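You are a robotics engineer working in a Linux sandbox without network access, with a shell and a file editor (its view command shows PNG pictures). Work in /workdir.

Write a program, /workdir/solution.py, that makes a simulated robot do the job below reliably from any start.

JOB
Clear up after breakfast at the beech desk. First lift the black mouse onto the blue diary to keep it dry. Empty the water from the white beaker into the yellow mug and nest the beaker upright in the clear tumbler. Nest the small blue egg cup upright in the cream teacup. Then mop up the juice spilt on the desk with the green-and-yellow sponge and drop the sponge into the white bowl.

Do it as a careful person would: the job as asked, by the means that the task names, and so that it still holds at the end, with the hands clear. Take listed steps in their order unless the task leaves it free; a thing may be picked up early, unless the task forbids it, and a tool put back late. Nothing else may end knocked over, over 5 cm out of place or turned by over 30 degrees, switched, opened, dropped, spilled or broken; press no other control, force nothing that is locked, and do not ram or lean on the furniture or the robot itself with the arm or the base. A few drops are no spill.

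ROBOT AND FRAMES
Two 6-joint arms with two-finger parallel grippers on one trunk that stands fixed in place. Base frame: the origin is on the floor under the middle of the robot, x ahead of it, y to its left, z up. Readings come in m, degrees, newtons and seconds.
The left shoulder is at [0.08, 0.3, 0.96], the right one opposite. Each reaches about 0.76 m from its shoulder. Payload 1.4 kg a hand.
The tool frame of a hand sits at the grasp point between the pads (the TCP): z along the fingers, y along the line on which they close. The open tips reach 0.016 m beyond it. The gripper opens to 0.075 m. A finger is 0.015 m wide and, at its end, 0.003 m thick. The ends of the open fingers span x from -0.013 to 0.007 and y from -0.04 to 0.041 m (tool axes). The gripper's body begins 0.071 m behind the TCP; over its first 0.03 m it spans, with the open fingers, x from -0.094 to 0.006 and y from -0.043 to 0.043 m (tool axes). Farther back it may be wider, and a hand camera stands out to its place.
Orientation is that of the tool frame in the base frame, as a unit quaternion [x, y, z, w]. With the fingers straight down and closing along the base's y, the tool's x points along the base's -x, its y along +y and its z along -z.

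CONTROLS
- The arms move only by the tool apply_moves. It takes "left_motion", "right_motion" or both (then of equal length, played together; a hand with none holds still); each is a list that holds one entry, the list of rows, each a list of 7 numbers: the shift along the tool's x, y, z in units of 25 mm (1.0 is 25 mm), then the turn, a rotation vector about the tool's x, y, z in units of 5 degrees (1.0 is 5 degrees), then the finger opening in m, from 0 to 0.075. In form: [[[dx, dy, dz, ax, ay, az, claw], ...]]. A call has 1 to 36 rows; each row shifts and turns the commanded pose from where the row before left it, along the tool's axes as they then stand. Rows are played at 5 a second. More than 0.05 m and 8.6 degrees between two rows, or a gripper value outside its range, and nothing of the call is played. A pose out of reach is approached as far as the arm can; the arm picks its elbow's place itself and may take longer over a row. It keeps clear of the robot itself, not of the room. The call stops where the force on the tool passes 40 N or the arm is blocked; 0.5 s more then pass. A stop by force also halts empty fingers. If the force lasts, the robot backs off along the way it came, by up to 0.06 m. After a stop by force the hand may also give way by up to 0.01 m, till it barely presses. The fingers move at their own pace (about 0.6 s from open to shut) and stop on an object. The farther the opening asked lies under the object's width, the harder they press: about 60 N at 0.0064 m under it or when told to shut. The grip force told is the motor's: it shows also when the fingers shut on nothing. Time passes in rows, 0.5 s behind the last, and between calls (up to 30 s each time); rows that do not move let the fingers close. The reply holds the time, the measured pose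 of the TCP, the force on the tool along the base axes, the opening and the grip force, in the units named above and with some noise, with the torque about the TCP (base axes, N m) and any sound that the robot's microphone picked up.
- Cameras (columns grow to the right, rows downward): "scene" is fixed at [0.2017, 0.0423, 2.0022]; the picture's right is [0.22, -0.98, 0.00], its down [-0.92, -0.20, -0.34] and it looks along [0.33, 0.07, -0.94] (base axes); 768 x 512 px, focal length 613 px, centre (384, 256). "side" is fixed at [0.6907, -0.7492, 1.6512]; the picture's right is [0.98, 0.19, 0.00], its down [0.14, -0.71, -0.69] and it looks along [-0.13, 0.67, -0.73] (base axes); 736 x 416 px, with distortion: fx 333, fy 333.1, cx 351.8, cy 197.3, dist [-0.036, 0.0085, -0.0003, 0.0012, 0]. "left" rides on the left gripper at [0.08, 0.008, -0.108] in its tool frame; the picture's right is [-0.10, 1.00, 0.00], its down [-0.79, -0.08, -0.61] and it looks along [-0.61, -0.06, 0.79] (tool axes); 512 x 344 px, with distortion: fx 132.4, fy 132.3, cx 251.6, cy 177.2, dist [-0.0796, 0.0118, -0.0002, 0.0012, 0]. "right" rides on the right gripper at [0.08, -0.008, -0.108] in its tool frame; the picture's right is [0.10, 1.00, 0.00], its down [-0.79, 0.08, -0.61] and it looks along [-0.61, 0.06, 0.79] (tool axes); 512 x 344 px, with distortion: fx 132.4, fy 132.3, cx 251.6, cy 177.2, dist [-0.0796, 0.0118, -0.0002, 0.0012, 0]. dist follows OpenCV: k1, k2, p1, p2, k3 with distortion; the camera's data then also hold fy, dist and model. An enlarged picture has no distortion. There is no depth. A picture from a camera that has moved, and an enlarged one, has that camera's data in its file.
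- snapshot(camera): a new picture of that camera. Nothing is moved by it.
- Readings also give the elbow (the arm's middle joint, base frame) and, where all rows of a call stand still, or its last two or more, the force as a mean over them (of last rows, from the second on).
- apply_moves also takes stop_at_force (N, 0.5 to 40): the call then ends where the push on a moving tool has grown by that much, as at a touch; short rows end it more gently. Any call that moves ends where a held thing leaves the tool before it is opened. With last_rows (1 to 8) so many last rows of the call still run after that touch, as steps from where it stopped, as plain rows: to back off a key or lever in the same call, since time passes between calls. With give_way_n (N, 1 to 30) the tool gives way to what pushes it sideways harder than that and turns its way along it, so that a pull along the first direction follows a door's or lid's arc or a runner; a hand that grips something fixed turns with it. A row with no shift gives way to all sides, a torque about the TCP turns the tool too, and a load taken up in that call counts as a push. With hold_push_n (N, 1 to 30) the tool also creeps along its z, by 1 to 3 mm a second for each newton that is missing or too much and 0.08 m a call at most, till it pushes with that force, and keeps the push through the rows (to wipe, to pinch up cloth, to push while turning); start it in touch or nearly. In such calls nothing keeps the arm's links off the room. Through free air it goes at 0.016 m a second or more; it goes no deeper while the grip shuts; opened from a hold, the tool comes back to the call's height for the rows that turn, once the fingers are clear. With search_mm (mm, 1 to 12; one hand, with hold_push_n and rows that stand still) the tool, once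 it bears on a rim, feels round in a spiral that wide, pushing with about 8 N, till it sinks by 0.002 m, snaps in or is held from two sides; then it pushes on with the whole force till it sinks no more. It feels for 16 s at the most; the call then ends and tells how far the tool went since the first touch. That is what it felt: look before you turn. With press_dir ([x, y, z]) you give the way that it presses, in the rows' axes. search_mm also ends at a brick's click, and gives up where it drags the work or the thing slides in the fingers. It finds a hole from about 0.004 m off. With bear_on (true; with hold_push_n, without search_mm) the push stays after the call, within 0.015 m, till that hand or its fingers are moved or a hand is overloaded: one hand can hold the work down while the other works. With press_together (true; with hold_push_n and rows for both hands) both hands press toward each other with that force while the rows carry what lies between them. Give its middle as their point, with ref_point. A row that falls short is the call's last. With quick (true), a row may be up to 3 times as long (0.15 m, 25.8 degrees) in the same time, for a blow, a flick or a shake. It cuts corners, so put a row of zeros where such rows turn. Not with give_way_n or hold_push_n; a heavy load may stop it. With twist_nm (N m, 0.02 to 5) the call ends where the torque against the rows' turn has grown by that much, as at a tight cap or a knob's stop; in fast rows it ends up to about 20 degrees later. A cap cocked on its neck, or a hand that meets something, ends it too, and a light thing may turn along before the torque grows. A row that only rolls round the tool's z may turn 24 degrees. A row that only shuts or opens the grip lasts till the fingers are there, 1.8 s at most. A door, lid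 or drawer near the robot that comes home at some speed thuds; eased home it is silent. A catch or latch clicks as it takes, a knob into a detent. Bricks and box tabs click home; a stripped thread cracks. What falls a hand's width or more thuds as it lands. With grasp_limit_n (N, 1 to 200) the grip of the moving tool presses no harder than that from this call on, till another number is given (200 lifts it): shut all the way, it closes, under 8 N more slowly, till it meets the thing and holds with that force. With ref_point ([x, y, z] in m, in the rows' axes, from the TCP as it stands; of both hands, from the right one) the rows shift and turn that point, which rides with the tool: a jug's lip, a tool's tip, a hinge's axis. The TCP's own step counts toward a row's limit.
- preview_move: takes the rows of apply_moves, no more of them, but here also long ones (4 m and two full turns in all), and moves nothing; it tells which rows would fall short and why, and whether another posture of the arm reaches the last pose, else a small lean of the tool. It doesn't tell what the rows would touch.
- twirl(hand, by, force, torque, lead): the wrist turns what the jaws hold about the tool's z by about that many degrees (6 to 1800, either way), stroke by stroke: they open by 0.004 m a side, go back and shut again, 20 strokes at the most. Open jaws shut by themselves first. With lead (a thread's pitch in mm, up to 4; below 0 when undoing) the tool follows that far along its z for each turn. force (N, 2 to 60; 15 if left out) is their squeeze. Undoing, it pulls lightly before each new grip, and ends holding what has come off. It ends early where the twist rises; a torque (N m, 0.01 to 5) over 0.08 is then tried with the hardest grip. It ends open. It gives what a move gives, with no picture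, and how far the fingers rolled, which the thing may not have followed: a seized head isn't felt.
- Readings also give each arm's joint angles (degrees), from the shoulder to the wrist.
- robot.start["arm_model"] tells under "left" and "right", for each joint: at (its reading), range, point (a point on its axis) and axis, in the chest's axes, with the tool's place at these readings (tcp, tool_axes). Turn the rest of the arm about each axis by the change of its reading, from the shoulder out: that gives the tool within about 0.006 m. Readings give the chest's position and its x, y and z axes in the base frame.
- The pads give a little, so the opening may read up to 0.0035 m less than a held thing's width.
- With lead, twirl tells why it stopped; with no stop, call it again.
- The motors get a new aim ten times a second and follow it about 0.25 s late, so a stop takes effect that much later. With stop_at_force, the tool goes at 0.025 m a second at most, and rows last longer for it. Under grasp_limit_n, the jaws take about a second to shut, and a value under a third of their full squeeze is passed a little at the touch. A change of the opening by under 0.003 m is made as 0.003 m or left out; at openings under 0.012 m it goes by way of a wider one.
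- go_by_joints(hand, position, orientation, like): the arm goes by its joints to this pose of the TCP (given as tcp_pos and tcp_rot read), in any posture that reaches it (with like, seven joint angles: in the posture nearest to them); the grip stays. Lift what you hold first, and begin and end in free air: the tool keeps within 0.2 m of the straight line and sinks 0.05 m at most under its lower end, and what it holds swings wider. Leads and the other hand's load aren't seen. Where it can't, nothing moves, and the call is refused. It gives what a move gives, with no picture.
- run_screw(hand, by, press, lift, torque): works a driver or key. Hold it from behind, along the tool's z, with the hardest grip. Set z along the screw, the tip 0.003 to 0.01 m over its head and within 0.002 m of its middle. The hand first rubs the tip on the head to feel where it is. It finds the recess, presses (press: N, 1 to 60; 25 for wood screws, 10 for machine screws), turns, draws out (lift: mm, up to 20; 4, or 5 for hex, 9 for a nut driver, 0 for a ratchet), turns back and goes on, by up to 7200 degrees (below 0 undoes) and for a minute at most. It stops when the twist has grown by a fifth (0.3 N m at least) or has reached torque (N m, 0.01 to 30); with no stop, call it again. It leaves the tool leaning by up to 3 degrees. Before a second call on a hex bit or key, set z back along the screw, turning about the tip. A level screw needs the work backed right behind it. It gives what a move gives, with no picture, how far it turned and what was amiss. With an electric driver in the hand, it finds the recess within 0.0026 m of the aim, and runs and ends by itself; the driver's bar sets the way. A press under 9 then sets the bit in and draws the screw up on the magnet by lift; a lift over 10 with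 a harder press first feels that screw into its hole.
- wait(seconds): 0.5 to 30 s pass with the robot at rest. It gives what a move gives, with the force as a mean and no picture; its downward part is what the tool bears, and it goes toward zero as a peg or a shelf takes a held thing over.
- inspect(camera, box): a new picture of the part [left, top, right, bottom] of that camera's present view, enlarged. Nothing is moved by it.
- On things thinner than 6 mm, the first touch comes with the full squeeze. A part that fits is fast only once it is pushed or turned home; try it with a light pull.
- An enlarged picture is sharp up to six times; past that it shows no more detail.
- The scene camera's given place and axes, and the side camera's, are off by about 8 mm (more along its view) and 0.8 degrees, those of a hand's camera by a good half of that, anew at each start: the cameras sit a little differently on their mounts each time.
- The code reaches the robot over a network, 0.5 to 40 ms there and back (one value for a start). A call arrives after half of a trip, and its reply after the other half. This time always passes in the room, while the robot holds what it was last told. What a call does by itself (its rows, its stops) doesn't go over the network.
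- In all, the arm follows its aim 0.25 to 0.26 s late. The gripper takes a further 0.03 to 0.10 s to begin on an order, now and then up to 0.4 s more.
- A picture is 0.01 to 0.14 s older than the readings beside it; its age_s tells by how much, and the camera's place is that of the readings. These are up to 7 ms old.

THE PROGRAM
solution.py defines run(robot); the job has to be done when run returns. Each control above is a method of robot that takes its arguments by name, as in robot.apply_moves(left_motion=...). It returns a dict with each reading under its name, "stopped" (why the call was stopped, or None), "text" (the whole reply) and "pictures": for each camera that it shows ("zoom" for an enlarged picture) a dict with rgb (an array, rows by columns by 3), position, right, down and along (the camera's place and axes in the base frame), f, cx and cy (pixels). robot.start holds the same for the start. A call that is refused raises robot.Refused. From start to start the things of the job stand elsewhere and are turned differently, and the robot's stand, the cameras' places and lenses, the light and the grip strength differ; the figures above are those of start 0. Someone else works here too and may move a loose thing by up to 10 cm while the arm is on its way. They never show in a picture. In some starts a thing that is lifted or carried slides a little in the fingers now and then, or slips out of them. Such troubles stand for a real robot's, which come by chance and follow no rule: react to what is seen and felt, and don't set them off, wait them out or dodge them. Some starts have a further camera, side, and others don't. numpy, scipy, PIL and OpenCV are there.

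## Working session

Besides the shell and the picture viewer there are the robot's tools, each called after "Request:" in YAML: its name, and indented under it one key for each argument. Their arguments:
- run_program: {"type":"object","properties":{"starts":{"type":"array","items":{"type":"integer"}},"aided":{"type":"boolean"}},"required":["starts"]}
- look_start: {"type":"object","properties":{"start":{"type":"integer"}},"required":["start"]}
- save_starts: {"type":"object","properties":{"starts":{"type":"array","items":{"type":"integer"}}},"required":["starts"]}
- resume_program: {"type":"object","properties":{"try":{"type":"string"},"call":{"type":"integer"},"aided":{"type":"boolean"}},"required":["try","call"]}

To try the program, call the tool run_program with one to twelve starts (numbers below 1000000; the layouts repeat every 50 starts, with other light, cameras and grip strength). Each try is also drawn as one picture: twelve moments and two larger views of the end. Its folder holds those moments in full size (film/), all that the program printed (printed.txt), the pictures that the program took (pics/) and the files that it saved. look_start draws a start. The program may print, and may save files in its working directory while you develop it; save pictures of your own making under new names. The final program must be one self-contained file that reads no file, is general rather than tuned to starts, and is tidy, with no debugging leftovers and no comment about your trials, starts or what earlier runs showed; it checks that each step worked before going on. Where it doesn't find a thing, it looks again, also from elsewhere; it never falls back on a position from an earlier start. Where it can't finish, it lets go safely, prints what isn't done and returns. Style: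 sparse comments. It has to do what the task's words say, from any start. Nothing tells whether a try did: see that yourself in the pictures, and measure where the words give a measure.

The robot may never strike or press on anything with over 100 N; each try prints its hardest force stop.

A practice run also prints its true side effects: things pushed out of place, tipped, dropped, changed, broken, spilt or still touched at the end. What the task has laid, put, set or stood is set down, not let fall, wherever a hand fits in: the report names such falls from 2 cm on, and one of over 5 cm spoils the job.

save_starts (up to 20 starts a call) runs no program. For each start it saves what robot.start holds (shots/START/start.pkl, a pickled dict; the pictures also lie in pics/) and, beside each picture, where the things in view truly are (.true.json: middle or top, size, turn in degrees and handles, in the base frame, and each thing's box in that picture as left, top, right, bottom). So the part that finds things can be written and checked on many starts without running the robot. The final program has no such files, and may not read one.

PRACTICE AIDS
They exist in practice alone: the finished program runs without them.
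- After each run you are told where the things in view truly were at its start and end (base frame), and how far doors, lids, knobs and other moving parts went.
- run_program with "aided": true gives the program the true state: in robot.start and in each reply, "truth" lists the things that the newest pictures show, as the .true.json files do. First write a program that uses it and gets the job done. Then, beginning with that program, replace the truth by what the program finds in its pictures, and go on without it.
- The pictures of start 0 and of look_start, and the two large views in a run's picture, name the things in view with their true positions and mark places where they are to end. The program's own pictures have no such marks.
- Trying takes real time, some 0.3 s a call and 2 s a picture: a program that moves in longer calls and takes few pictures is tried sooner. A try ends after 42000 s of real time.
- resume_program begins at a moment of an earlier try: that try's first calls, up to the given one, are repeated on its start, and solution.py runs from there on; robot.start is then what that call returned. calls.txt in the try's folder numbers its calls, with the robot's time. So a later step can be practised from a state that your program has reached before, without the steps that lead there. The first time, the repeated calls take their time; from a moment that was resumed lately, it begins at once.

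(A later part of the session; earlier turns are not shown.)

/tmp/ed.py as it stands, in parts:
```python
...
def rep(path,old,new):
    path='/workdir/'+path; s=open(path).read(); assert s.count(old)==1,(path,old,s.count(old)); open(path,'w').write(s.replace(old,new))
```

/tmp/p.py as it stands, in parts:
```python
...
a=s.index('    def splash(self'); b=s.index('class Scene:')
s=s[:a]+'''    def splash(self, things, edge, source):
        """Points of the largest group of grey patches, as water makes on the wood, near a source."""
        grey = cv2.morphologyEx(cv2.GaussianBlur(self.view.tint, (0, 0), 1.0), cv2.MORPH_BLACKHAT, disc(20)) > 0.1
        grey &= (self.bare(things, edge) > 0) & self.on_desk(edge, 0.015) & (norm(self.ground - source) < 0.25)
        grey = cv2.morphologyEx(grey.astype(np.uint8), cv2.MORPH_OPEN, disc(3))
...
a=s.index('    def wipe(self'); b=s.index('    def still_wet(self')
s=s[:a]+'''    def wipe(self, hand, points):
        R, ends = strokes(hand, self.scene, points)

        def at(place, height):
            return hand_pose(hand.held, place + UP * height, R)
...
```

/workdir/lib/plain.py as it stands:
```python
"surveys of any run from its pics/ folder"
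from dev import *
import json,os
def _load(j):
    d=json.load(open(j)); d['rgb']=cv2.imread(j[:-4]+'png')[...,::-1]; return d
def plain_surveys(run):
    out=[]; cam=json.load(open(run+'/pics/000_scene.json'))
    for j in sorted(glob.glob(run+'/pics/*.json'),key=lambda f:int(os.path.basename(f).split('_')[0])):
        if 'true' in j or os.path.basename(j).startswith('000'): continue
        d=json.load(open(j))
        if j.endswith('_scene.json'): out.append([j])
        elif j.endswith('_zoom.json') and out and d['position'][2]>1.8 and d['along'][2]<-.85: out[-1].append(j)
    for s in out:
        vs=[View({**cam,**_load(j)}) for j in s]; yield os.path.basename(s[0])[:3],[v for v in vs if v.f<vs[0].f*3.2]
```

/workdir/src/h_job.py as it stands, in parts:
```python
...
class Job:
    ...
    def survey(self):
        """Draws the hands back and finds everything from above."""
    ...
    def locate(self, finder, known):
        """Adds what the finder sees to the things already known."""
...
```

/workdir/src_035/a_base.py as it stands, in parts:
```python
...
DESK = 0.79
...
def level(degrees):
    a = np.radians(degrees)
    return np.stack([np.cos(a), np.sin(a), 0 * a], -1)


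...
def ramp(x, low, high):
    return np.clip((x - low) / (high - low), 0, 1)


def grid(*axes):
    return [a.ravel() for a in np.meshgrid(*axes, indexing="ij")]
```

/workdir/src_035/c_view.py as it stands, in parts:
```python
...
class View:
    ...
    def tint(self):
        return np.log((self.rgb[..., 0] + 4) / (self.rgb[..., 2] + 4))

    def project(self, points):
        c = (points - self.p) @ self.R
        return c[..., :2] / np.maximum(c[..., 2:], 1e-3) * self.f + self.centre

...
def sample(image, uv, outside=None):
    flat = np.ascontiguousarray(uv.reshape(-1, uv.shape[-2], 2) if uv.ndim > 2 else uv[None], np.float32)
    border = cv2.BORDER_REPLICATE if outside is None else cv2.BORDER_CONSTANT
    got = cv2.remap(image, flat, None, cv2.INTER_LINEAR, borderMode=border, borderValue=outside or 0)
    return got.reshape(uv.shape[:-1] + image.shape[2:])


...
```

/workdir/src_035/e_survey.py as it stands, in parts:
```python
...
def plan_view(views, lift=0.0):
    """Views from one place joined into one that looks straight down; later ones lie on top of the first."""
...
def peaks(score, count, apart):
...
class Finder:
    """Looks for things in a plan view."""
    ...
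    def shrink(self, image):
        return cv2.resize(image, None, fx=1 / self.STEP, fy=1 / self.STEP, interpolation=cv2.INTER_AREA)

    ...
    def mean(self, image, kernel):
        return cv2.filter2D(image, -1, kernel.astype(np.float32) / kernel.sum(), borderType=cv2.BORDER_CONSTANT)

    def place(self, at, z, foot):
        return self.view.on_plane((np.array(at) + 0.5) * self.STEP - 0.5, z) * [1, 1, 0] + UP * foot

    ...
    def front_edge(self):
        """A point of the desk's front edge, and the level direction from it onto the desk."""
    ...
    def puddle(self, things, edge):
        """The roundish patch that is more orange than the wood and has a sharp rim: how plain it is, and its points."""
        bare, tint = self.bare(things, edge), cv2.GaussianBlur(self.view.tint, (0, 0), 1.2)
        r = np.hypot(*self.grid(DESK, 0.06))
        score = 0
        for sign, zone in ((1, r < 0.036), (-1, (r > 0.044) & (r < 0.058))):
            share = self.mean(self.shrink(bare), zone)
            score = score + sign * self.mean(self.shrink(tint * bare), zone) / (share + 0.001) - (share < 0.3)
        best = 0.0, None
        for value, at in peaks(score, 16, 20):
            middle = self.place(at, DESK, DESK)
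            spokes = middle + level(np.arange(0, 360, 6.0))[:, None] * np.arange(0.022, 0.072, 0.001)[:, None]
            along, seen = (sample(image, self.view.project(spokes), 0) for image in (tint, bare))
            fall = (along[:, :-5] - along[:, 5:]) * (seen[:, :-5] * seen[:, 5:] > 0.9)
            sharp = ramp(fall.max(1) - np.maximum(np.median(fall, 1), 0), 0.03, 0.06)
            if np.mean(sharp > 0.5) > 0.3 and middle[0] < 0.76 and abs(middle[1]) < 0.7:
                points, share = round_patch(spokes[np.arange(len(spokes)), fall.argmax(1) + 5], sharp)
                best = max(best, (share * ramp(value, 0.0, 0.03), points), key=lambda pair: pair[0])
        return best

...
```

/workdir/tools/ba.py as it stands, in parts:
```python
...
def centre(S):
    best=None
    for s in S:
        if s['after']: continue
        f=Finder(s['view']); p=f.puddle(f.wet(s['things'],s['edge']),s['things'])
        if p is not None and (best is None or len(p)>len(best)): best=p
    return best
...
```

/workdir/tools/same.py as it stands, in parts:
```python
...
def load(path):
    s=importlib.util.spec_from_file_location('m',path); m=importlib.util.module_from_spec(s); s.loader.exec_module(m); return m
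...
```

Request:
run_program:
  starts: [2012,2025,2045,2041,2017,2042,2035,2048]

```text
start 2012: the program ran to its end; ended at 236 s after 165 calls; force stops 0; side effects: none; picture: runs/035_start2012/film.png
truly, at the start (base frame, m): computer mouse middle [0.64, -0.36, 0.81], turned -90.0 degrees; diary middle [0.525, -0.487, 0.8], turned 2.0 degrees; tape water cup middle [0.577, 0.058, 0.835], turned 0.0 degrees; mug middle [0.514, -0.052, 0.837], turned -142.0 degrees; tumbler middle [0.57, 0.16, 0.836], turned -90.0 degrees; egg cup middle [0.533, -0.33, 0.821], turned 17.0 degrees; teacup middle [0.634, -0.209, 0.821], turned -112.0 degrees; sponge middle [0.676, 0.231, 0.806]; cereal bowl middle [0.535, 0.494, 0.824], turned -17.0 degrees; audio lead middle [0.726, -0.401, 0.792]; keyboard minus key middle [0.751, -0.233, 0.82], slid to -0.0 (shut 0.0, open 0.002); keyboard plus key middle [0.751, -0.193, 0.82], slid to -0.0 (shut 0.0, open 0.002); keyboard right key middle [0.779, -0.233, 0.82], slid to -0.0 (shut 0.0, open 0.002); keyboard left key middle [0.779, -0.193, 0.82], slid to -0.0 (shut 0.0, open 0.002); memory stick dock middle [0.76, 0.48, 0.802], turned -90.0 degrees; keyboard key y middle [0.768, 0.116, 0.817], slid to -0.0 (shut 0.0, open 0.002)
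truly, at the end (base frame, m): computer mouse middle [0.539, -0.489, 0.83], turned -91.0 degrees; diary middle [0.525, -0.487, 0.8], turned 8.0 degrees; tape water cup middle [0.574, 0.16, 0.847], turned -12.0 degrees; mug middle [0.514, -0.052, 0.837], turned -142.0 degrees; tumbler middle [0.57, 0.16, 0.836], turned -90.0 degrees; egg cup middle [0.64, -0.198, 0.828], turned 25.0 degrees; teacup middle [0.635, -0.209, 0.821], turned -112.0 degrees; sponge middle [0.537, 0.496, 0.831]; cereal bowl middle [0.535, 0.494, 0.824], turned -17.0 degrees
truly, parts that move: keyboard minus key slides from 0 (shut) to 2 (open) mm: -0 at the start, -0 to -0 on the way, -0 at the end; keyboard plus key slides from 0 (shut) to 2 (open) mm: -0 at the start, -0 to -0 on the way, -0 at the end; keyboard right key slides from 0 (shut) to 2 (open) mm: -0 at the start, -0 to -0 on the way, -0 at the end; keyboard left key slides from 0 (shut) to 2 (open) mm: -0 at the start, -0 to -0 on the way, -0 at the end; keyboard key y slides from 0 (shut) to 2 (open) mm: -0 at the start, -0 to -0 on the way, -0 at the end; keyboard down key slides from 0 (shut) to 2 (open) mm: -0 at the start, -0 to -0 on the way, -0 at the end; keyboard up key slides from 0 (shut) to 2 (open) mm: -0 at the start, -0 to -0 on the way, -0 at the end; keyboard key x slides from 0 (shut) to 2 (open) mm: -0 at the start, -0 to -0 on the way, -0 at the end
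All done.

start 2025: the program ran to its end; ended at 232 s after 174 calls; force stops 0; side effects: none; picture: runs/035_start2025/film.png
truly, at the start (base frame, m): computer mouse middle [0.624, -0.281, 0.81], turned -93.0 degrees; diary middle [0.525, -0.437, 0.8], turned 2.0 degrees; tape water cup middle [0.545, 0.097, 0.835], turned 70.0 degrees; mug middle [0.627, -0.02, 0.837], turned 26.0 degrees; tumbler middle [0.641, 0.205, 0.836], turned -33.0 degrees; egg cup middle [0.486, -0.298, 0.821], turned -80.0 degrees; teacup middle [0.533, -0.157, 0.821], turned 7.0 degrees; sponge middle [0.65, 0.329, 0.806]; cereal bowl middle [0.563, 0.584, 0.824], turned 156.0 degrees; audio lead middle [0.726, -0.351, 0.792]; keyboard minus key middle [0.751, -0.183, 0.82], slid to -0.0 (shut 0.0, open 0.002); keyboard plus key middle [0.751, -0.143, 0.82], slid to -0.0 (shut 0.0, open 0.002); keyboard key y middle [0.768, 0.166, 0.817], slid to -0.0 (shut 0.0, open 0.002); keyboard right key middle [0.779, -0.183, 0.82], slid to -0.0 (shut 0.0, open 0.002); keyboard key x middle [0.768, 0.146, 0.817], slid to -0.0 (shut 0.0, open 0.002); keyboard space key middle [0.743, 0.082, 0.818], slid to -0.0 (shut 0.0, open 0.002)
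truly, at the end (base frame, m): computer mouse middle [0.536, -0.437, 0.83], turned -90.0 degrees; diary middle [0.525, -0.437, 0.8], turned 5.0 degrees; tape water cup middle [0.643, 0.202, 0.847], turned 81.0 degrees; mug middle [0.627, -0.02, 0.837], turned 26.0 degrees; tumbler middle [0.641, 0.205, 0.836], turned -33.0 degrees; egg cup middle [0.521, -0.158, 0.828], turned -63.0 degrees; teacup middle [0.533, -0.157, 0.821], turned 7.0 degrees; sponge middle [0.562, 0.584, 0.83]; cereal bowl middle [0.563, 0.584, 0.824], turned 156.0 degrees
truly, parts that move: keyboard minus key slides from 0 (shut) to 2 (open) mm: -0 at the start, -0 to -0 on the way, -0 at the end; keyboard plus key slides from 0 (shut) to 2 (open) mm: -0 at the start, -0 to -0 on the way, -0 at the end; keyboard key y slides from 0 (shut) to 2 (open) mm: -0 at the start, -0 to -0 on the way, -0 at the end; keyboard right key slides from 0 (shut) to 2 (open) mm: -0 at the start, -0 to -0 on the way, -0 at the end; keyboard key x slides from 0 (shut) to 2 (open) mm: -0 at the start, -0 to -0 on the way, -0 at the end; keyboard space key slides from 0 (shut) to 2 (open) mm: -0 at the start, -0 to -0 on the way, -0 at the end; keyboard left key slides from 0 (shut) to 2 (open) mm: -0 at the start, -0 to -0 on the way, -0 at the end; keyboard down key slides from 0 (shut) to 2 (open) mm: -0 at the start, -0 to -0 on the way, -0 at the end
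All done.

start 2045: the program ran to its end; ended at 260 s after 195 calls; force stops 0; side effects: none; picture: runs/035_start2045/film.png
truly, at the start (base frame, m): computer mouse middle [0.64, -0.352, 0.81], turned -88.0 degrees; diary middle [0.525, -0.487, 0.8], turned 2.0 degrees; tape water cup middle [0.66, 0.056, 0.835], turned 66.0 degrees; mug middle [0.613, -0.077, 0.837], turned 83.0 degrees; tumbler middle [0.528, 0.097, 0.836], turned 167.0 degrees; egg cup middle [0.51, -0.385, 0.821], turned 166.0 degrees; teacup middle [0.635, -0.223, 0.821], turned 167.0 degrees; sponge middle [0.671, 0.285, 0.806]; cereal bowl middle [0.569, 0.519, 0.824], turned 164.0 degrees; audio lead middle [0.726, -0.401, 0.792]; keyboard minus key middle [0.751, -0.233, 0.82], slid to -0.0 (shut 0.0, open 0.002); keyboard plus key middle [0.751, -0.193, 0.82], slid to -0.0 (shut 0.0, open 0.002); keyboard right key middle [0.779, -0.233, 0.82], slid to -0.0 (shut 0.0, open 0.002); keyboard left key middle [0.779, -0.193, 0.82], slid to -0.0 (shut 0.0, open 0.002); memory stick dock middle [0.76, 0.48, 0.802], turned -90.0 degrees; keyboard down key middle [0.807, -0.233, 0.82], slid to -0.0 (shut 0.0, open 0.002)
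truly, at the end (base frame, m): computer mouse middle [0.536, -0.487, 0.83], turned -89.0 degrees; diary middle [0.525, -0.487, 0.8], turned 4.0 degrees; tape water cup middle [0.529, 0.099, 0.847], turned 65.0 degrees; mug middle [0.613, -0.077, 0.837], turned 83.0 degrees; tumbler middle [0.528, 0.097, 0.836], turned 167.0 degrees; egg cup middle [0.647, -0.225, 0.828], turned -177.0 degrees; teacup middle [0.635, -0.223, 0.821], turned 167.0 degrees; sponge middle [0.57, 0.519, 0.83]; cereal bowl middle [0.569, 0.519, 0.824], turned 164.0 degrees
truly, parts that move: keyboard minus key slides from 0 (shut) to 2 (open) mm: -0 at the start, -0 to -0 on the way, -0 at the end; keyboard plus key slides from 0 (shut) to 2 (open) mm: -0 at the start, -0 to -0 on the way, -0 at the end; keyboard right key slides from 0 (shut) to 2 (open) mm: -0 at the start, -0 to -0 on the way, -0 at the end; keyboard left key slides from 0 (shut) to 2 (open) mm: -0 at the start, -0 to -0 on the way, -0 at the end; keyboard down key slides from 0 (shut) to 2 (open) mm: -0 at the start, -0 to -0 on the way, -0 at the end; keyboard up key slides from 0 (shut) to 2 (open) mm: -0 at the start, -0 to -0 on the way, -0 at the end; keyboard key y slides from 0 (shut) to 2 (open) mm: -0 at the start, -0 to -0 on the way, -0 at the end; keyboard key x slides from 0 (shut) to 2 (open) mm: -0 at the start, -0 to -0 on the way, -0 at the end
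All done.

start 2041: the program ran to its end; ended at 289 s after 212 calls; force stops 0; side effects: none; picture: runs/035_start2041/film.png
truly, at the start (base frame, m): computer mouse middle [0.603, -0.291, 0.81], turned -25.0 degrees; diary middle [0.525, -0.487, 0.8], turned 2.0 degrees; tape water cup middle [0.654, -0.069, 0.835], turned -30.0 degrees; mug middle [0.531, -0.016, 0.837], turned 121.0 degrees; tumbler middle [0.642, 0.173, 0.836], turned 145.0 degrees; egg cup middle [0.487, -0.312, 0.821], turned 79.0 degrees; teacup middle [0.515, -0.167, 0.821], turned 176.0 degrees; sponge middle [0.719, 0.33, 0.806]; cereal bowl middle [0.61, 0.529, 0.824], turned -43.0 degrees; audio lead middle [0.726, -0.401, 0.792]; keyboard minus key middle [0.751, -0.233, 0.82], slid to -0.0 (shut 0.0, open 0.002); keyboard plus key middle [0.751, -0.193, 0.82], slid to -0.0 (shut 0.0, open 0.002); keyboard right key middle [0.779, -0.233, 0.82], slid to -0.0 (shut 0.0, open 0.002); keyboard left key middle [0.779, -0.193, 0.82], slid to -0.0 (shut 0.0, open 0.002); memory stick dock middle [0.76, 0.48, 0.802], turned -90.0 degrees; keyboard down key middle [0.807, -0.233, 0.82], slid to -0.0 (shut 0.0, open 0.002)
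truly, at the end (base frame, m): computer mouse middle [0.537, -0.487, 0.83], turned -90.0 degrees; diary middle [0.525, -0.487, 0.8], turned 4.0 degrees; tape water cup middle [0.646, 0.173, 0.847], turned -4.0 degrees; mug middle [0.531, -0.016, 0.837], turned 121.0 degrees; tumbler middle [0.642, 0.173, 0.836], turned 145.0 degrees; egg cup middle [0.527, -0.167, 0.828], turned 96.0 degrees; teacup middle [0.515, -0.167, 0.821], turned 176.0 degrees; sponge middle [0.612, 0.528, 0.83]; cereal bowl middle [0.61, 0.529, 0.824], turned -43.0 degrees
truly, parts that move: keyboard minus key slides from 0 (shut) to 2 (open) mm: -0 at the start, -0 to -0 on the way, -0 at the end; keyboard plus key slides from 0 (shut) to 2 (open) mm: -0 at the start, -0 to -0 on the way, -0 at the end; keyboard right key slides from 0 (shut) to 2 (open) mm: -0 at the start, -0 to -0 on the way, -0 at the end; keyboard left key slides from 0 (shut) to 2 (open) mm: -0 at the start, -0 to -0 on the way, -0 at the end; keyboard down key slides from 0 (shut) to 2 (open) mm: -0 at the start, -0 to -0 on the way, -0 at the end; keyboard up key slides from 0 (shut) to 2 (open) mm: -0 at the start, -0 to -0 on the way, -0 at the end; keyboard key y slides from 0 (shut) to 2 (open) mm: -0 at the start, -0 to -0 on the way, -0 at the end; keyboard key x slides from 0 (shut) to 2 (open) mm: -0 at the start, -0 to -0 on the way, -0 at the end
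All done.

start 2017: the program ran to its end; ended at 283 s after 201 calls; force stops 0; side effects: none; picture: runs/035_start2017/film.png
truly, at the start (base frame, m): computer mouse middle [0.682, -0.261, 0.81], turned 119.0 degrees; diary middle [0.575, -0.387, 0.8], turned 2.0 degrees; tape water cup middle [0.666, 0.18, 0.835], turned 132.0 degrees; mug middle [0.689, -0.06, 0.837], turned -86.0 degrees; tumbler middle [0.55, 0.235, 0.836], turned -137.0 degrees; egg cup middle [0.548, -0.235, 0.821], turned -18.0 degrees; teacup middle [0.564, -0.087, 0.821], turned -100.0 degrees; sponge middle [0.727, 0.329, 0.806]; cereal bowl middle [0.6, 0.647, 0.824], turned 84.0 degrees; audio lead middle [0.776, -0.301, 0.792]; keyboard key y middle [0.818, 0.216, 0.817], slid to -0.0 (shut 0.0, open 0.002); keyboard space key middle [0.793, 0.132, 0.818], slid to -0.0 (shut 0.0, open 0.002); keyboard key x middle [0.818, 0.196, 0.817], slid to -0.0 (shut 0.0, open 0.002); keyboard minus key middle [0.801, -0.133, 0.82], slid to -0.0 (shut 0.0, open 0.002); keyboard key c middle [0.818, 0.177, 0.818], slid to -0.0 (shut 0.0, open 0.002); keyboard key v middle [0.818, 0.157, 0.818], slid to -0.0 (shut 0.0, open 0.002)
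truly, at the end (base frame, m): computer mouse middle [0.586, -0.388, 0.83], turned 97.0 degrees; diary middle [0.575, -0.387, 0.8], turned 6.0 degrees; tape water cup middle [0.55, 0.233, 0.847], turned 84.0 degrees; mug middle [0.689, -0.06, 0.837], turned -86.0 degrees; tumbler middle [0.55, 0.235, 0.836], turned -137.0 degrees; egg cup middle [0.566, -0.076, 0.828], turned -2.0 degrees; teacup middle [0.564, -0.087, 0.821], turned -100.0 degrees; sponge middle [0.602, 0.647, 0.83]; cereal bowl middle [0.6, 0.647, 0.824], turned 84.0 degrees
truly, parts that move: keyboard key y slides from 0 (shut) to 2 (open) mm: -0 at the start, -0 to -0 on the way, -0 at the end; keyboard space key slides from 0 (shut) to 2 (open) mm: -0 at the start, -0 to -0 on the way, -0 at the end; keyboard key x slides from 0 (shut) to 2 (open) mm: -0 at the start, -0 to -0 on the way, -0 at the end; keyboard minus key slides from 0 (shut) to 2 (open) mm: -0 at the start, -0 to -0 on the way, -0 at the end; keyboard key c slides from 0 (shut) to 2 (open) mm: -0 at the start, -0 to -0 on the way, -0 at the end; keyboard key v slides from 0 (shut) to 2 (open) mm: -0 at the start, -0 to -0 on the way, -0 at the end; keyboard key a slides from 0 (shut) to 2 (open) mm: -0 at the start, -0 to -0 on the way, -0 at the end; keyboard key s slides from 0 (shut) to 2 (open) mm: -0 at the start, -0 to -0 on the way, -0 at the end
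All done.

start 2042: the program ran to its end; ended at 261 s after 176 calls; force stops 0; side effects: none; picture: runs/035_start2042/film.png
truly, at the start (base frame, m): computer mouse middle [0.677, -0.307, 0.81], turned -74.0 degrees; diary middle [0.575, -0.437, 0.8], turned 2.0 degrees; tape water cup middle [0.562, 0.134, 0.835], turned -32.0 degrees; mug middle [0.572, -0.029, 0.837], turned -75.0 degrees; tumbler middle [0.708, 0.202, 0.836], turned -173.0 degrees; egg cup middle [0.535, -0.242, 0.821], turned 48.0 degrees; teacup middle [0.678, -0.168, 0.821], turned -94.0 degrees; sponge middle [0.743, 0.332, 0.806]; cereal bowl middle [0.597, 0.482, 0.824], turned -63.0 degrees; audio lead middle [0.776, -0.351, 0.792]; keyboard minus key middle [0.801, -0.183, 0.82], slid to -0.0 (shut 0.0, open 0.002); keyboard plus key middle [0.801, -0.143, 0.82], slid to -0.0 (shut 0.0, open 0.002); keyboard key y middle [0.818, 0.166, 0.817], slid to -0.0 (shut 0.0, open 0.002)
truly, at the end (base frame, m): computer mouse middle [0.585, -0.437, 0.83], turned -92.0 degrees; diary middle [0.575, -0.437, 0.8], turned 4.0 degrees; tape water cup middle [0.709, 0.202, 0.847], turned -24.0 degrees; mug middle [0.572, -0.029, 0.837], turned -75.0 degrees; tumbler middle [0.708, 0.202, 0.836], turned -173.0 degrees; egg cup middle [0.679, -0.156, 0.828], turned 55.0 degrees; teacup middle [0.678, -0.168, 0.821], turned -94.0 degrees; sponge middle [0.598, 0.482, 0.83]; cereal bowl middle [0.597, 0.482, 0.824], turned -63.0 degrees
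truly, parts that move: keyboard minus key slides from 0 (shut) to 2 (open) mm: -0 at the start, -0 to -0 on the way, -0 at the end; keyboard plus key slides from 0 (shut) to 2 (open) mm: -0 at the start, -0 to -0 on the way, -0 at the end; keyboard key y slides from 0 (shut) to 2 (open) mm: -0 at the start, -0 to -0 on the way, -0 at the end; keyboard key x slides from 0 (shut) to 2 (open) mm: -0 at the start, -0 to -0 on the way, -0 at the end; keyboard key c slides from 0 (shut) to 2 (open) mm: -0 at the start, -0 to -0 on the way, -0 at the end; keyboard space key slides from 0 (shut) to 2 (open) mm: -0 at the start, -0 to -0 on the way, -0 at the end; keyboard key a slides from 0 (shut) to 2 (open) mm: -0 at the start, -0 to -0 on the way, -0 at the end; keyboard key v slides from 0 (shut) to 2 (open) mm: -0 at the start, -0 to -0 on the way, -0 at the end
All done.

start 2035: the program ran to its end; ended at 342 s after 233 calls; force stops 0; side effects: none; picture: runs/035_start2035/film.png
truly, at the start (base frame, m): computer mouse middle [0.644, -0.241, 0.81], turned 11.0 degrees; diary middle [0.525, -0.387, 0.8], turned 2.0 degrees; tape water cup middle [0.596, 0.051, 0.835], turned 102.0 degrees; mug middle [0.5, 0.057, 0.837], turned 84.0 degrees; tumbler middle [0.625, 0.188, 0.836], turned 6.0 degrees; egg cup middle [0.492, -0.111, 0.821], turned 107.0 degrees; teacup middle [0.616, -0.095, 0.821], turned 143.0 degrees; sponge middle [0.648, 0.444, 0.806]; cereal bowl middle [0.64, 0.603, 0.824], turned 178.0 degrees; audio lead middle [0.726, -0.301, 0.792]; keyboard key y middle [0.768, 0.216, 0.817], slid to -0.0 (shut 0.0, open 0.002); keyboard space key middle [0.743, 0.132, 0.818], slid to -0.0 (shut 0.0, open 0.002); keyboard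 key x middle [0.768, 0.196, 0.817], slid to -0.0 (shut 0.0, open 0.002); keyboard key c middle [0.768, 0.177, 0.818], slid to -0.0 (shut 0.0, open 0.002); keyboard minus key middle [0.751, -0.133, 0.82], slid to -0.0 (shut 0.0, open 0.002); keyboard key v middle [0.768, 0.157, 0.818], slid to -0.0 (shut 0.0, open 0.002)
truly, at the end (base frame, m): computer mouse middle [0.537, -0.388, 0.83], turned 91.0 degrees; diary middle [0.525, -0.387, 0.8], turned 6.0 degrees; tape water cup middle [0.626, 0.189, 0.847], turned 110.0 degrees; mug middle [0.5, 0.057, 0.837], turned 84.0 degrees; tumbler middle [0.625, 0.188, 0.836], turned 6.0 degrees; egg cup middle [0.626, -0.102, 0.828], turned 101.0 degrees; teacup middle [0.617, -0.094, 0.821], turned 142.0 degrees; sponge middle [0.641, 0.603, 0.831]; cereal bowl middle [0.64, 0.603, 0.824], turned 178.0 degrees; audio lead middle [0.726, -0.301, 0.792]
truly, parts that move: keyboard key y slides from 0 (shut) to 2 (open) mm: -0 at the start, -0 to -0 on the way, -0 at the end; keyboard space key slides from 0 (shut) to 2 (open) mm: -0 at the start, -0 to -0 on the way, -0 at the end; keyboard key x slides from 0 (shut) to 2 (open) mm: -0 at the start, -0 to -0 on the way, -0 at the end; keyboard key c slides from 0 (shut) to 2 (open) mm: -0 at the start, -0 to -0 on the way, -0 at the end; keyboard minus key slides from 0 (shut) to 2 (open) mm: -0 at the start, -0 to -0 on the way, -0 at the end; keyboard key v slides from 0 (shut) to 2 (open) mm: -0 at the start, -0 to -0 on the way, -0 at the end; keyboard plus key slides from 0 (shut) to 2 (open) mm: -0 at the start, -0 to -0 on the way, -0 at the end; keyboard right key slides from 0 (shut) to 2 (open) mm: -0 at the start, -0 to -0 on the way, -0 at the end
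Not done: the juice is not all mopped up

start 2048: the program ran to its end; ended at 282 s after 214 calls; force stops 0; side effects: none; picture: runs/035_start2048/film.png
truly, at the start (base frame, m): computer mouse middle [0.64, -0.209, 0.81], turned 175.0 degrees; diary middle [0.525, -0.387, 0.8], turned 2.0 degrees; tape water cup middle [0.653, 0.159, 0.835], turned -13.0 degrees; mug middle [0.536, 0.091, 0.837], turned -76.0 degrees; tumbler middle [0.534, 0.222, 0.836], turned 111.0 degrees; egg cup middle [0.54, -0.283, 0.821], turned 178.0 degrees; teacup middle [0.563, -0.066, 0.821], turned -56.0 degrees; sponge middle [0.686, 0.402, 0.806]; cereal bowl middle [0.579, 0.618, 0.824], turned -79.0 degrees; audio lead middle [0.726, -0.301, 0.792]; keyboard key y middle [0.768, 0.216, 0.817], slid to -0.0 (shut 0.0, open 0.002); keyboard space key middle [0.743, 0.132, 0.818], slid to -0.0 (shut 0.0, open 0.002); keyboard key x middle [0.768, 0.196, 0.817], slid to -0.0 (shut 0.0, open 0.002); keyboard key c middle [0.768, 0.177, 0.818], slid to -0.0 (shut 0.0, open 0.002); keyboard minus key middle [0.751, -0.133, 0.82], slid to -0.0 (shut 0.0, open 0.002); keyboard key v middle [0.768, 0.157, 0.818], slid to -0.0 (shut 0.0, open 0.002)
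truly, at the end (base frame, m): computer mouse middle [0.537, -0.389, 0.83], turned 96.0 degrees; diary middle [0.525, -0.387, 0.8], turned 8.0 degrees; tape water cup middle [0.584, 0.28, 0.847], turned -8.0 degrees; mug middle [0.536, 0.091, 0.837], turned -76.0 degrees; tumbler middle [0.583, 0.28, 0.836], turned 111.0 degrees; egg cup middle [0.556, -0.055, 0.828], turned -159.0 degrees; teacup middle [0.563, -0.065, 0.821], turned -56.0 degrees; sponge middle [0.58, 0.618, 0.83]; cereal bowl middle [0.579, 0.618, 0.824], turned -79.0 degrees
truly, parts that move: keyboard key y slides from 0 (shut) to 2 (open) mm: -0 at the start, -0 to -0 on the way, -0 at the end; keyboard space key slides from 0 (shut) to 2 (open) mm: -0 at the start, -0 to -0 on the way, -0 at the end; keyboard key x slides from 0 (shut) to 2 (open) mm: -0 at the start, -0 to -0 on the way, -0 at the end; keyboard key c slides from 0 (shut) to 2 (open) mm: -0 at the start, -0 to -0 on the way, -0 at the end; keyboard minus key slides from 0 (shut) to 2 (open) mm: -0 at the start, -0 to -0 on the way, -0 at the end; keyboard key v slides from 0 (shut) to 2 (open) mm: -0 at the start, -0 to -0 on the way, -0 at the end; keyboard plus key slides from 0 (shut) to 2 (open) mm: -0 at the start, -0 to -0 on the way, -0 at the end; keyboard right key slides from 0 (shut) to 2 (open) mm: -0 at the start, -0 to -0 on the way, -0 at the end
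All done.
```

View /workdir/view/a.png

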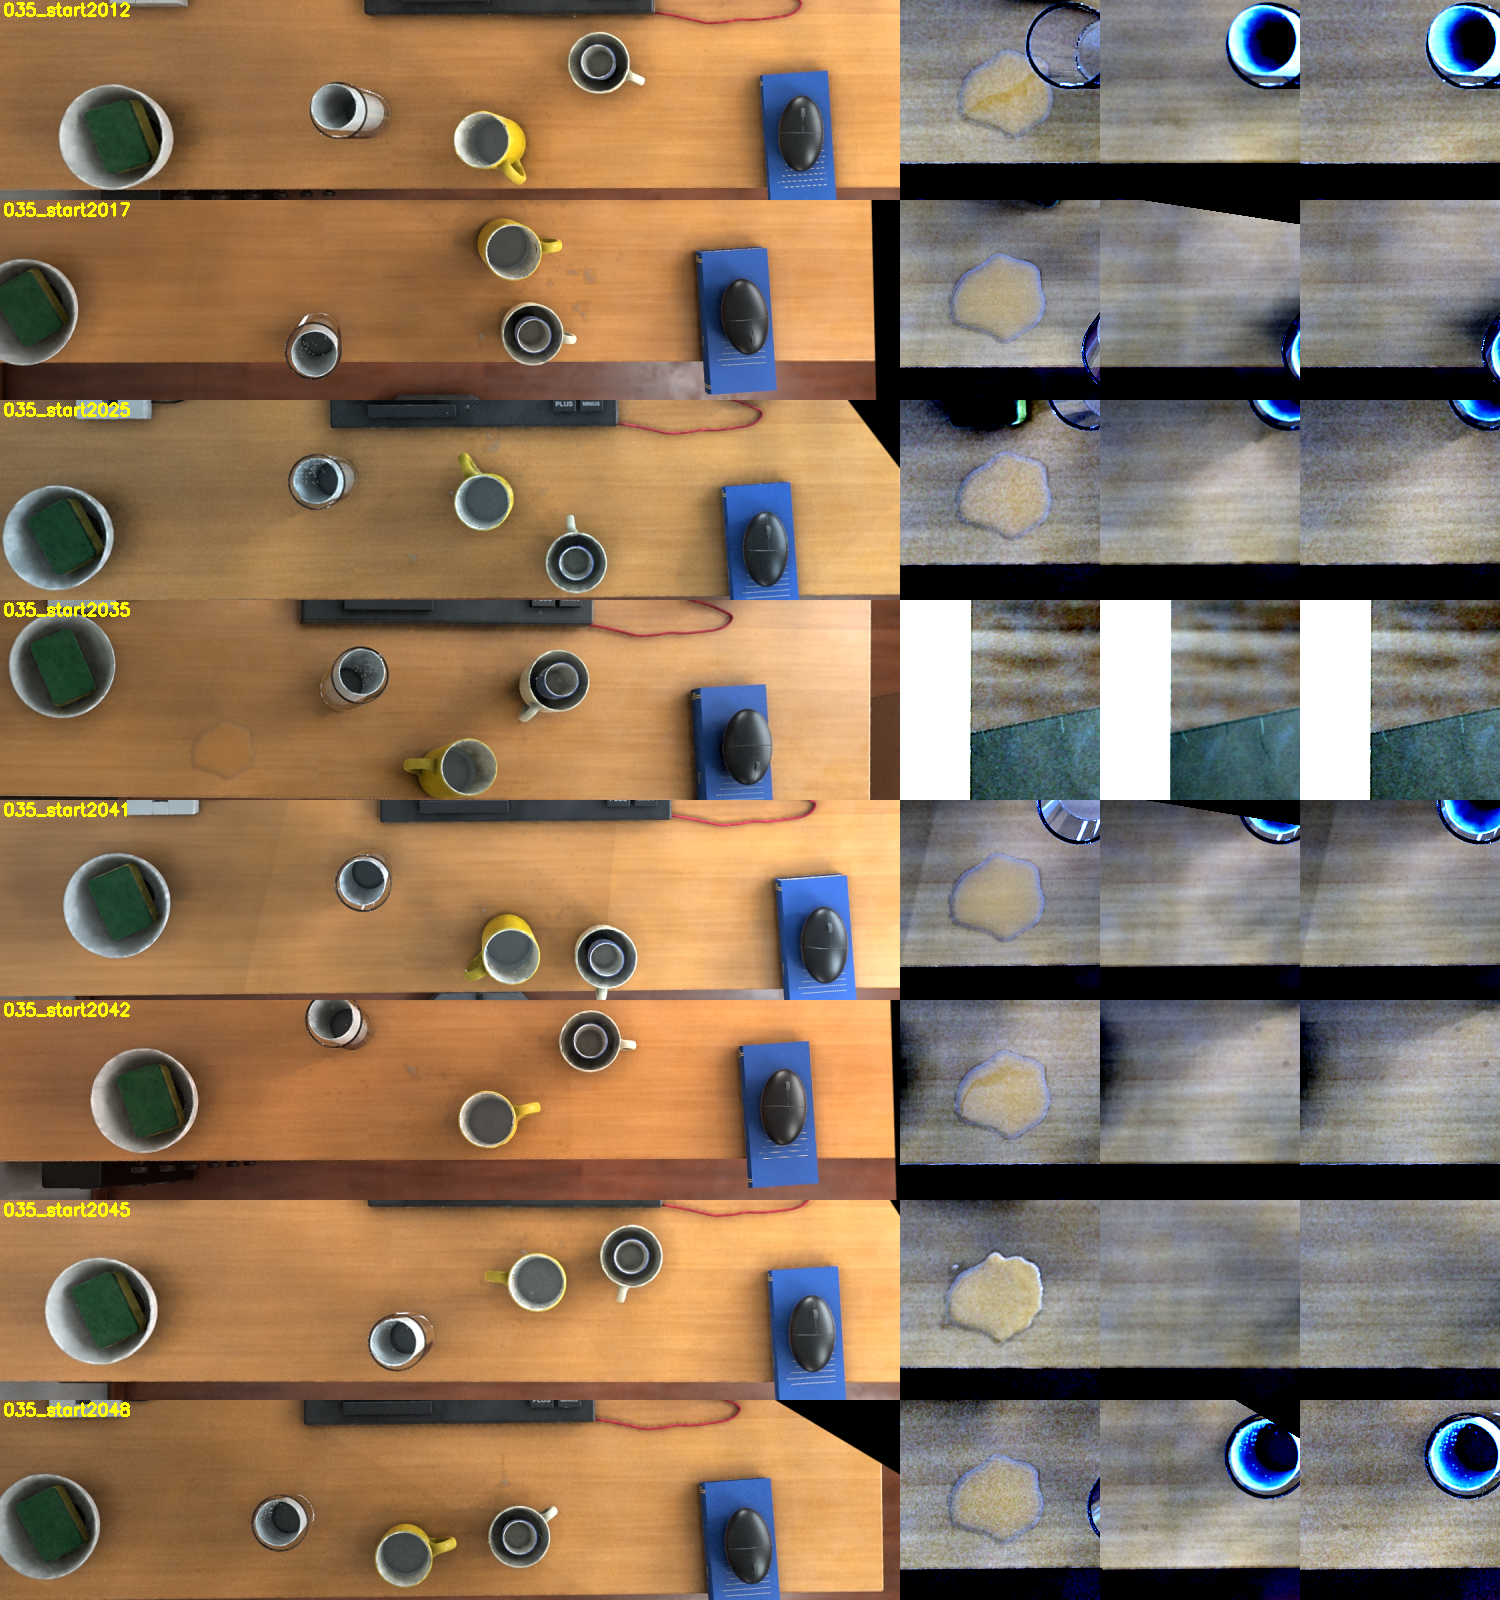

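```bash
cd /workdir; cat > tools/pudscores.py <<'EOF'
import sys
sys.path.insert(0,'/workdir/lib')
from plain import *
st=pickle.load(open('/workdir/shots/12/start.pkl','rb'))
run=sys.argv[1]; J=Job(types.SimpleNamespace(start=st)); J.park=lambda h:None; ims=[]
_rp=round_patch
def round_patch(rim,w):
    p,s=_rp(rim,w); print('    cand',p.mean(0)[:2],'share %.2f sharp %.2f n %d'%(s,np.mean(w>.5),len(p))); return p,s
for tag,views in itertools.islice(plain_surveys(run),5):
    J.overhead=lambda:views; print(tag); J.survey(); print(' ->',J.plainest,J.puddle.mean(0) if J.puddle is not None else None,J.scene.edge)
    v=plan_view(views,J.lift); img=np.clip(v.raw*1.3,0,255).astype(np.uint8)[...,::-1].copy()
    if len(ims)<2:
        for q in v.project(J.puddle).astype(int) if J.puddle is not None else (): img[q[1],q[0]]=(255,0,255)
        ims.append(img)
        if len(ims)==1: ims.append(cv2.cvtColor(np.clip(128+(v.tint-np.median(v.tint[200:400,300:1200]))*500,0,255).astype(np.uint8),cv2.COLOR_GRAY2BGR))
cv2.imwrite('view/a.png',np.vstack(ims))
EOF
export OMP_NUM_THREADS=1; python3 tools/pudscores.py runs/035_start2035; tail -60 runs/035_start2035/calls.txt | awk '{printf "%s:%s ",$2,substr($4,1,4)}'
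```

```text
003
 -> 0.40112531188513895 [ 0.645 -0.636  0.79 ] (array([0.449, 0.   , 0.79 ]), array([ 1.   , -0.009, -0.   ]))
036
 -> 0.40112531188513895 [ 0.645 -0.636  0.79 ] (array([0.449, 0.   , 0.79 ]), array([ 1.   , -0.009, -0.   ]))
071
 -> 0.40112531188513895 [ 0.645 -0.636  0.79 ] (array([0.449, 0.   , 0.79 ]), array([ 1.   , -0.009, -0.   ]))
123
 -> 0.40112531188513895 [ 0.645 -0.636  0.79 ] (array([0.449, 0.   , 0.79 ]), array([ 1.   , -0.009, -0.   ]))
156
 -> 0.40112531188513895 [ 0.645 -0.636  0.79 ] (array([0.449, 0.   , 0.79 ]), array([ 1.   , -0.009, -0.   ]))
295.9:insp 301.9:appl 302.0:snap 302.0:insp 302.1:insp 302.1:insp 302.1:insp 302.2:insp 302.2:insp 305.3:insp 305.5:snap 305.5:insp 305.6:insp 305.6:insp 305.6:insp 305.7:insp 305.7:insp 307.9:insp 308.1:snap 308.2:insp 308.2:insp 308.2:insp 308.3:insp 308.3:insp 308.4:insp 311.4:insp 311.6:snap 311.6:insp 311.6:insp 311.7:insp 311.7:insp 311.8:insp 311.8:insp 314.8:insp 315.1:snap 315.1:insp 315.1:insp 315.2:insp 315.2:insp 315.3:insp 315.3:insp 318.2:insp 325.4:appl 325.4:insp 328.1:appl 328.1:insp 330.3:appl 330.3:insp 332.8:appl 333.8:appl 335.0:appl 336.9:appl 341.5:appl 341.5:snap 341.6:insp 341.6:insp 341.6:insp 341.7:insp 341.7:insp 341.8:insp 
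```

View /workdir/view/a.png

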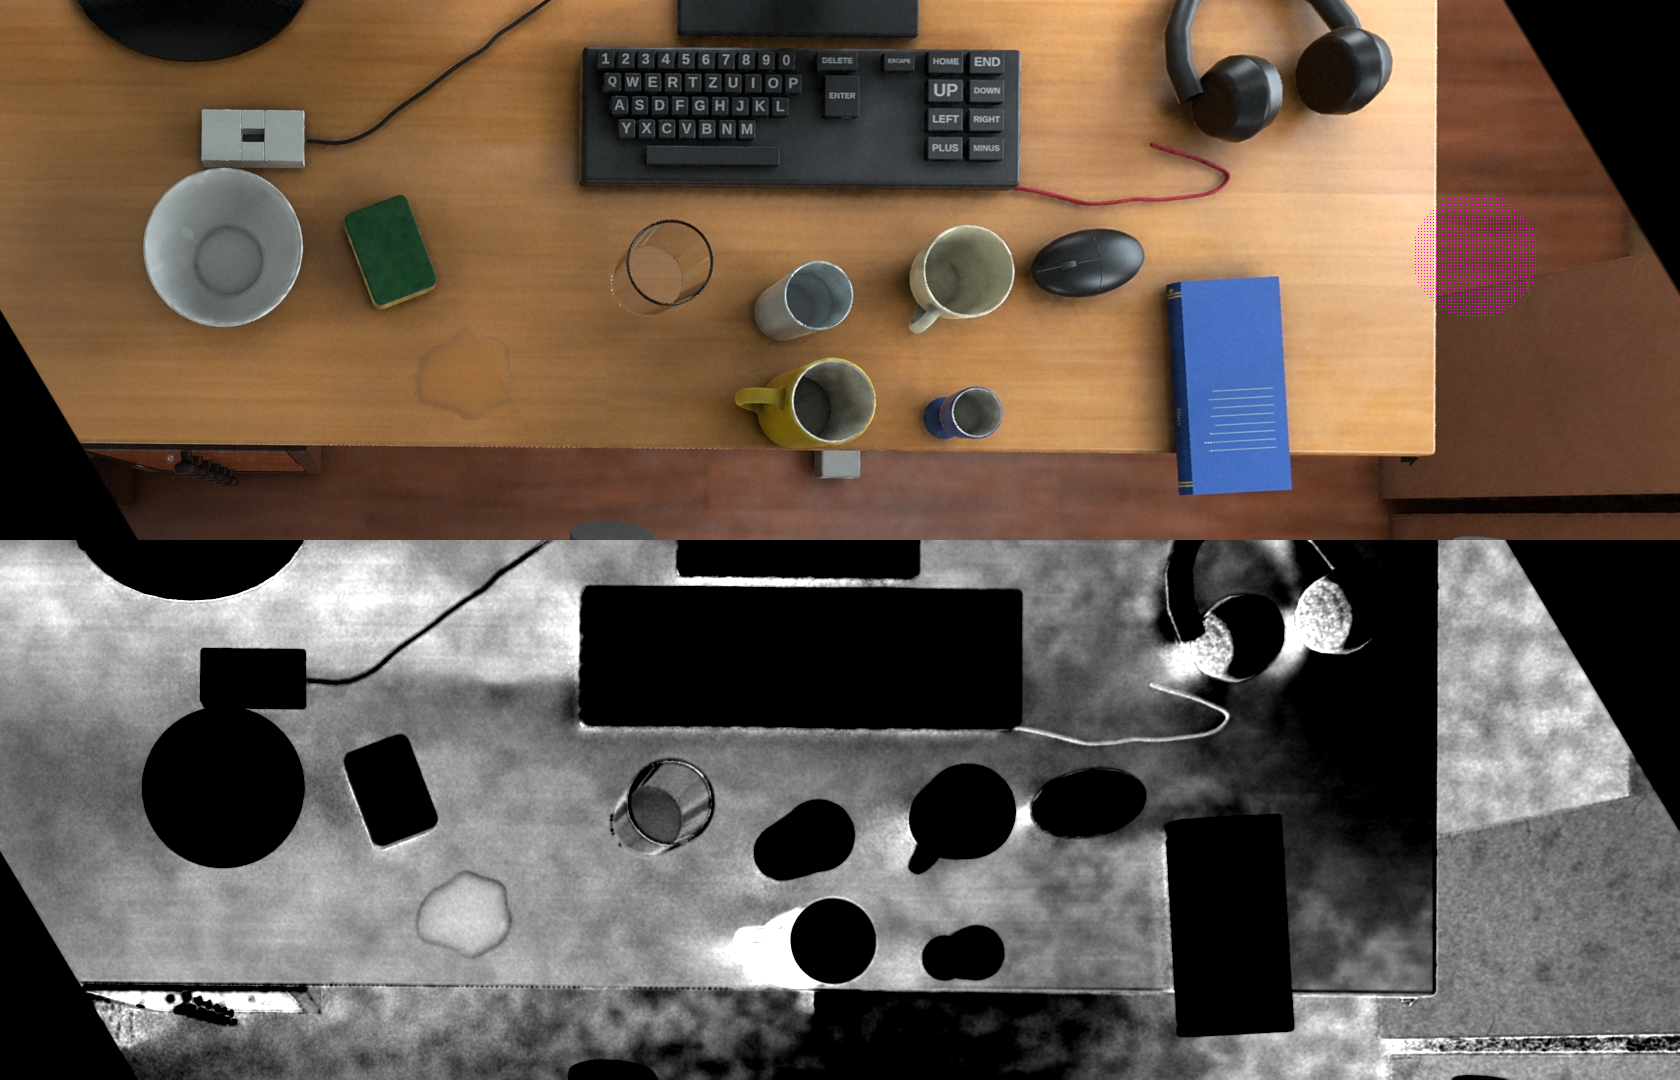

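```bash
cd /workdir; cat > tools/pudcands.py <<'EOF'
import sys
sys.path.insert(0,'/workdir/lib')
from plain import *
st=pickle.load(open('/workdir/shots/12/start.pkl','rb'))
run=sys.argv[1]; J=Job(types.SimpleNamespace(start=st)); J.park=lambda h:None
tag,views=next(plain_surveys(run)); J.overhead=lambda:views; J.survey()
self=Finder(plan_view(views,J.lift)); things=list(J.scene.things.values()); edge=J.scene.edge
bare, tint = self.bare(things, edge), cv2.GaussianBlur(self.view.tint, (0, 0), 1.2)
r = np.hypot(*self.grid(DESK, 0.06)); score = 0
for sign, zone in ((1, r < 0.036), (-1, (r > 0.044) & (r < 0.058))):
    share = self.mean(self.shrink(bare), zone)
    score = score + sign * self.mean(self.shrink(tint * bare), zone) / (share + 0.001) - (share < 0.3)
for value, at in peaks(score, 30, 20):
    middle = self.place(at, DESK, DESK)
    spokes = middle + level(np.arange(0, 360, 6.0))[:, None] * np.arange(0.022, 0.072, 0.001)[:, None]
    along, seen = (sample(image, self.view.project(spokes), 0) for image in (tint, bare))
    fall = (along[:, :-5] - along[:, 5:]) * (seen[:, :-5] * seen[:, 5:] > 0.9)
    sharp = ramp(fall.max(1) - np.maximum(np.median(fall, 1), 0), 0.03, 0.06)
    sh=round_patch(spokes[np.arange(len(spokes)), fall.argmax(1) + 5], sharp)[1] if np.mean(sharp > 0.5) > 0.1 else 0
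    print(middle[:2],'value %.3f sharp %.2f share %.2f'%(value,np.mean(sharp>.5),sh))
cv2.imwrite('view/a.png',np.vstack([bare*255,cv2.resize(np.clip(128+score*1500,0,255),None,fx=2,fy=2)]).astype(np.uint8)[::2,::2])
EOF
export OMP_NUM_THREADS=1; python3 tools/pudcands.py runs/035_start2035
```

```text
[ 0.8   -0.434] value 0.341 sharp 0.42 share 0.37
[ 0.792 -0.475] value 0.245 sharp 0.30 share 0.08
[ 0.792 -0.355] value 0.216 sharp 0.52 share 0.29
[0.489 0.089] value 0.194 sharp 0.18 share 0.16
[ 0.717 -0.588] value 0.193 sharp 0.08 share 0.00
[ 0.861 -0.63 ] value 0.179 sharp 0.43 share 0.22
[ 0.763 -0.325] value 0.147 sharp 0.28 share 0.28
[ 0.645 -0.63 ] value 0.136 sharp 0.78 share 0.40
[0.818 0.251] value 0.120 sharp 0.17 share 0.03
[ 0.899 -0.449] value 0.109 sharp 0.32 share 0.12
[ 0.822 -0.628] value 0.108 sharp 0.43 share 0.18
[0.467 0.123] value 0.107 sharp 0.03 share 0.00
[ 0.577 -0.331] value 0.100 sharp 0.13 share 0.09
[ 0.665 -0.749] value 0.100 sharp 0.53 share 0.29
[0.839 0.297] value 0.099 sharp 0.57 share 0.37
[0.796 0.285] value 0.097 sharp 0.42 share 0.18
[ 0.603 -0.075] value 0.096 sharp 0.12 share 0.09
[ 0.759 -0.62 ] value 0.094 sharp 0.33 share 0.18
[0.809 0.495] value 0.089 sharp 0.50 share 0.34
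[0.523 0.377] value 0.082 sharp 0.98 share 0.79
[ 0.465 -0.085] value 0.082 sharp 0.02 share 0.00
[ 0.683 -0.61 ] value 0.080 sharp 0.33 share 0.12
[ 0.471 -0.54 ] value 0.077 sharp 0.47 share 0.22
[ 0.893 -0.317] value 0.076 sharp 0.10 share 0.00
[ 0.899 -0.616] value 0.072 sharp 0.20 share 0.14
[0.847 0.803] value 0.070 sharp 0.12 share 0.06
[ 0.601 -0.034] value 0.069 sharp 0.05 share 0.00
[ 0.615 -0.177] value 0.069 sharp 0.05 share 0.00
[ 0.605 -0.628] value 0.066 sharp 0.45 share 0.28
[0.845 0.449] value 0.065 sharp 0.47 share 0.26
```

View /workdir/view/a.png

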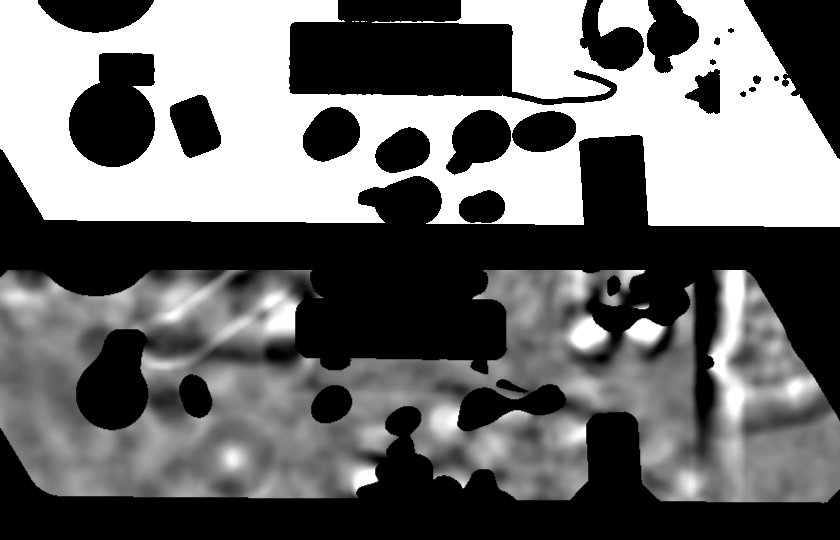

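```bash
cd /workdir; df -h /tmp /workdir | cat; python3 - <<'EOF'
import sys; sys.path.insert(0,'/workdir/lib')
from ed import *
rep('src/e_survey.py','''        score = 0
        for sign, zone''','''        x, y, _ = np.moveaxis(self.shrink(self.ground), -1, 0)
        score = -1.0 * ((x > 0.76) | (np.abs(y) > 0.7))
        for sign, zone''')
rep('src/e_survey.py','''            score = score + sign * self.mean''','''            score += sign * self.mean''')
rep('src/e_survey.py','peaks(score, 16, 20)','peaks(score, 80, 15)')
rep('src/e_survey.py','if np.mean(sharp > 0.5) > 0.3 and middle[0] < 0.76 and abs(middle[1]) < 0.7:','if np.mean(sharp > 0.5) > 0.3 and value > 0:')
EOF
cat > tools/firsts.py <<'EOF'
"caches the first survey of each start: plan view, things, edge"
import sys
sys.path.insert(0,'/workdir/lib')
from plain import *
st=pickle.load(open('/workdir/shots/12/start.pkl','rb')); os.makedirs('/tmp/firsts',exist_ok=True)
runs={}
for r in sorted(glob.glob('runs/0*')):
    if r[5:8]>='017': runs[int(r.split('start')[1])]=r
for s,run in sorted(runs.items())[int(sys.argv[1])::2]:
    if os.path.exists('/tmp/firsts/%d.pkl'%s): continue
    try:
        views=next(plain_surveys(run))[1]; assert len(views)>3
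        J=Job(types.SimpleNamespace(start=st)); v=plan_view(views); F=Finder(v); T=J.locate(F,{})
        pic=dict(rgb=np.round(v.raw).astype(np.uint8),f=v.f,cx=v.centre[0]+.5,cy=v.centre[1]+.5,position=v.p,right=v.R[:,0],down=v.R[:,1],along=v.R[:,2])
        pickle.dump((pic,v.hidden>.5,[(t.name,t.p,t.R,t.handle) for t in T.values()],F.front_edge()),open('/tmp/firsts/%d.pkl'%s,'wb'))
    except Exception as e: print(run,repr(e))
EOF
export OMP_NUM_THREADS=1; (timeout 570 python3 tools/firsts.py 0 & timeout 570 python3 tools/firsts.py 1; wait); ls /tmp/firsts | wc -l
```

```text
Filesystem      Size  Used Avail Use% Mounted on
/dev/vda        252G   23G   59G  28% /
/dev/vda        252G   23G   59G  28% /
92
```

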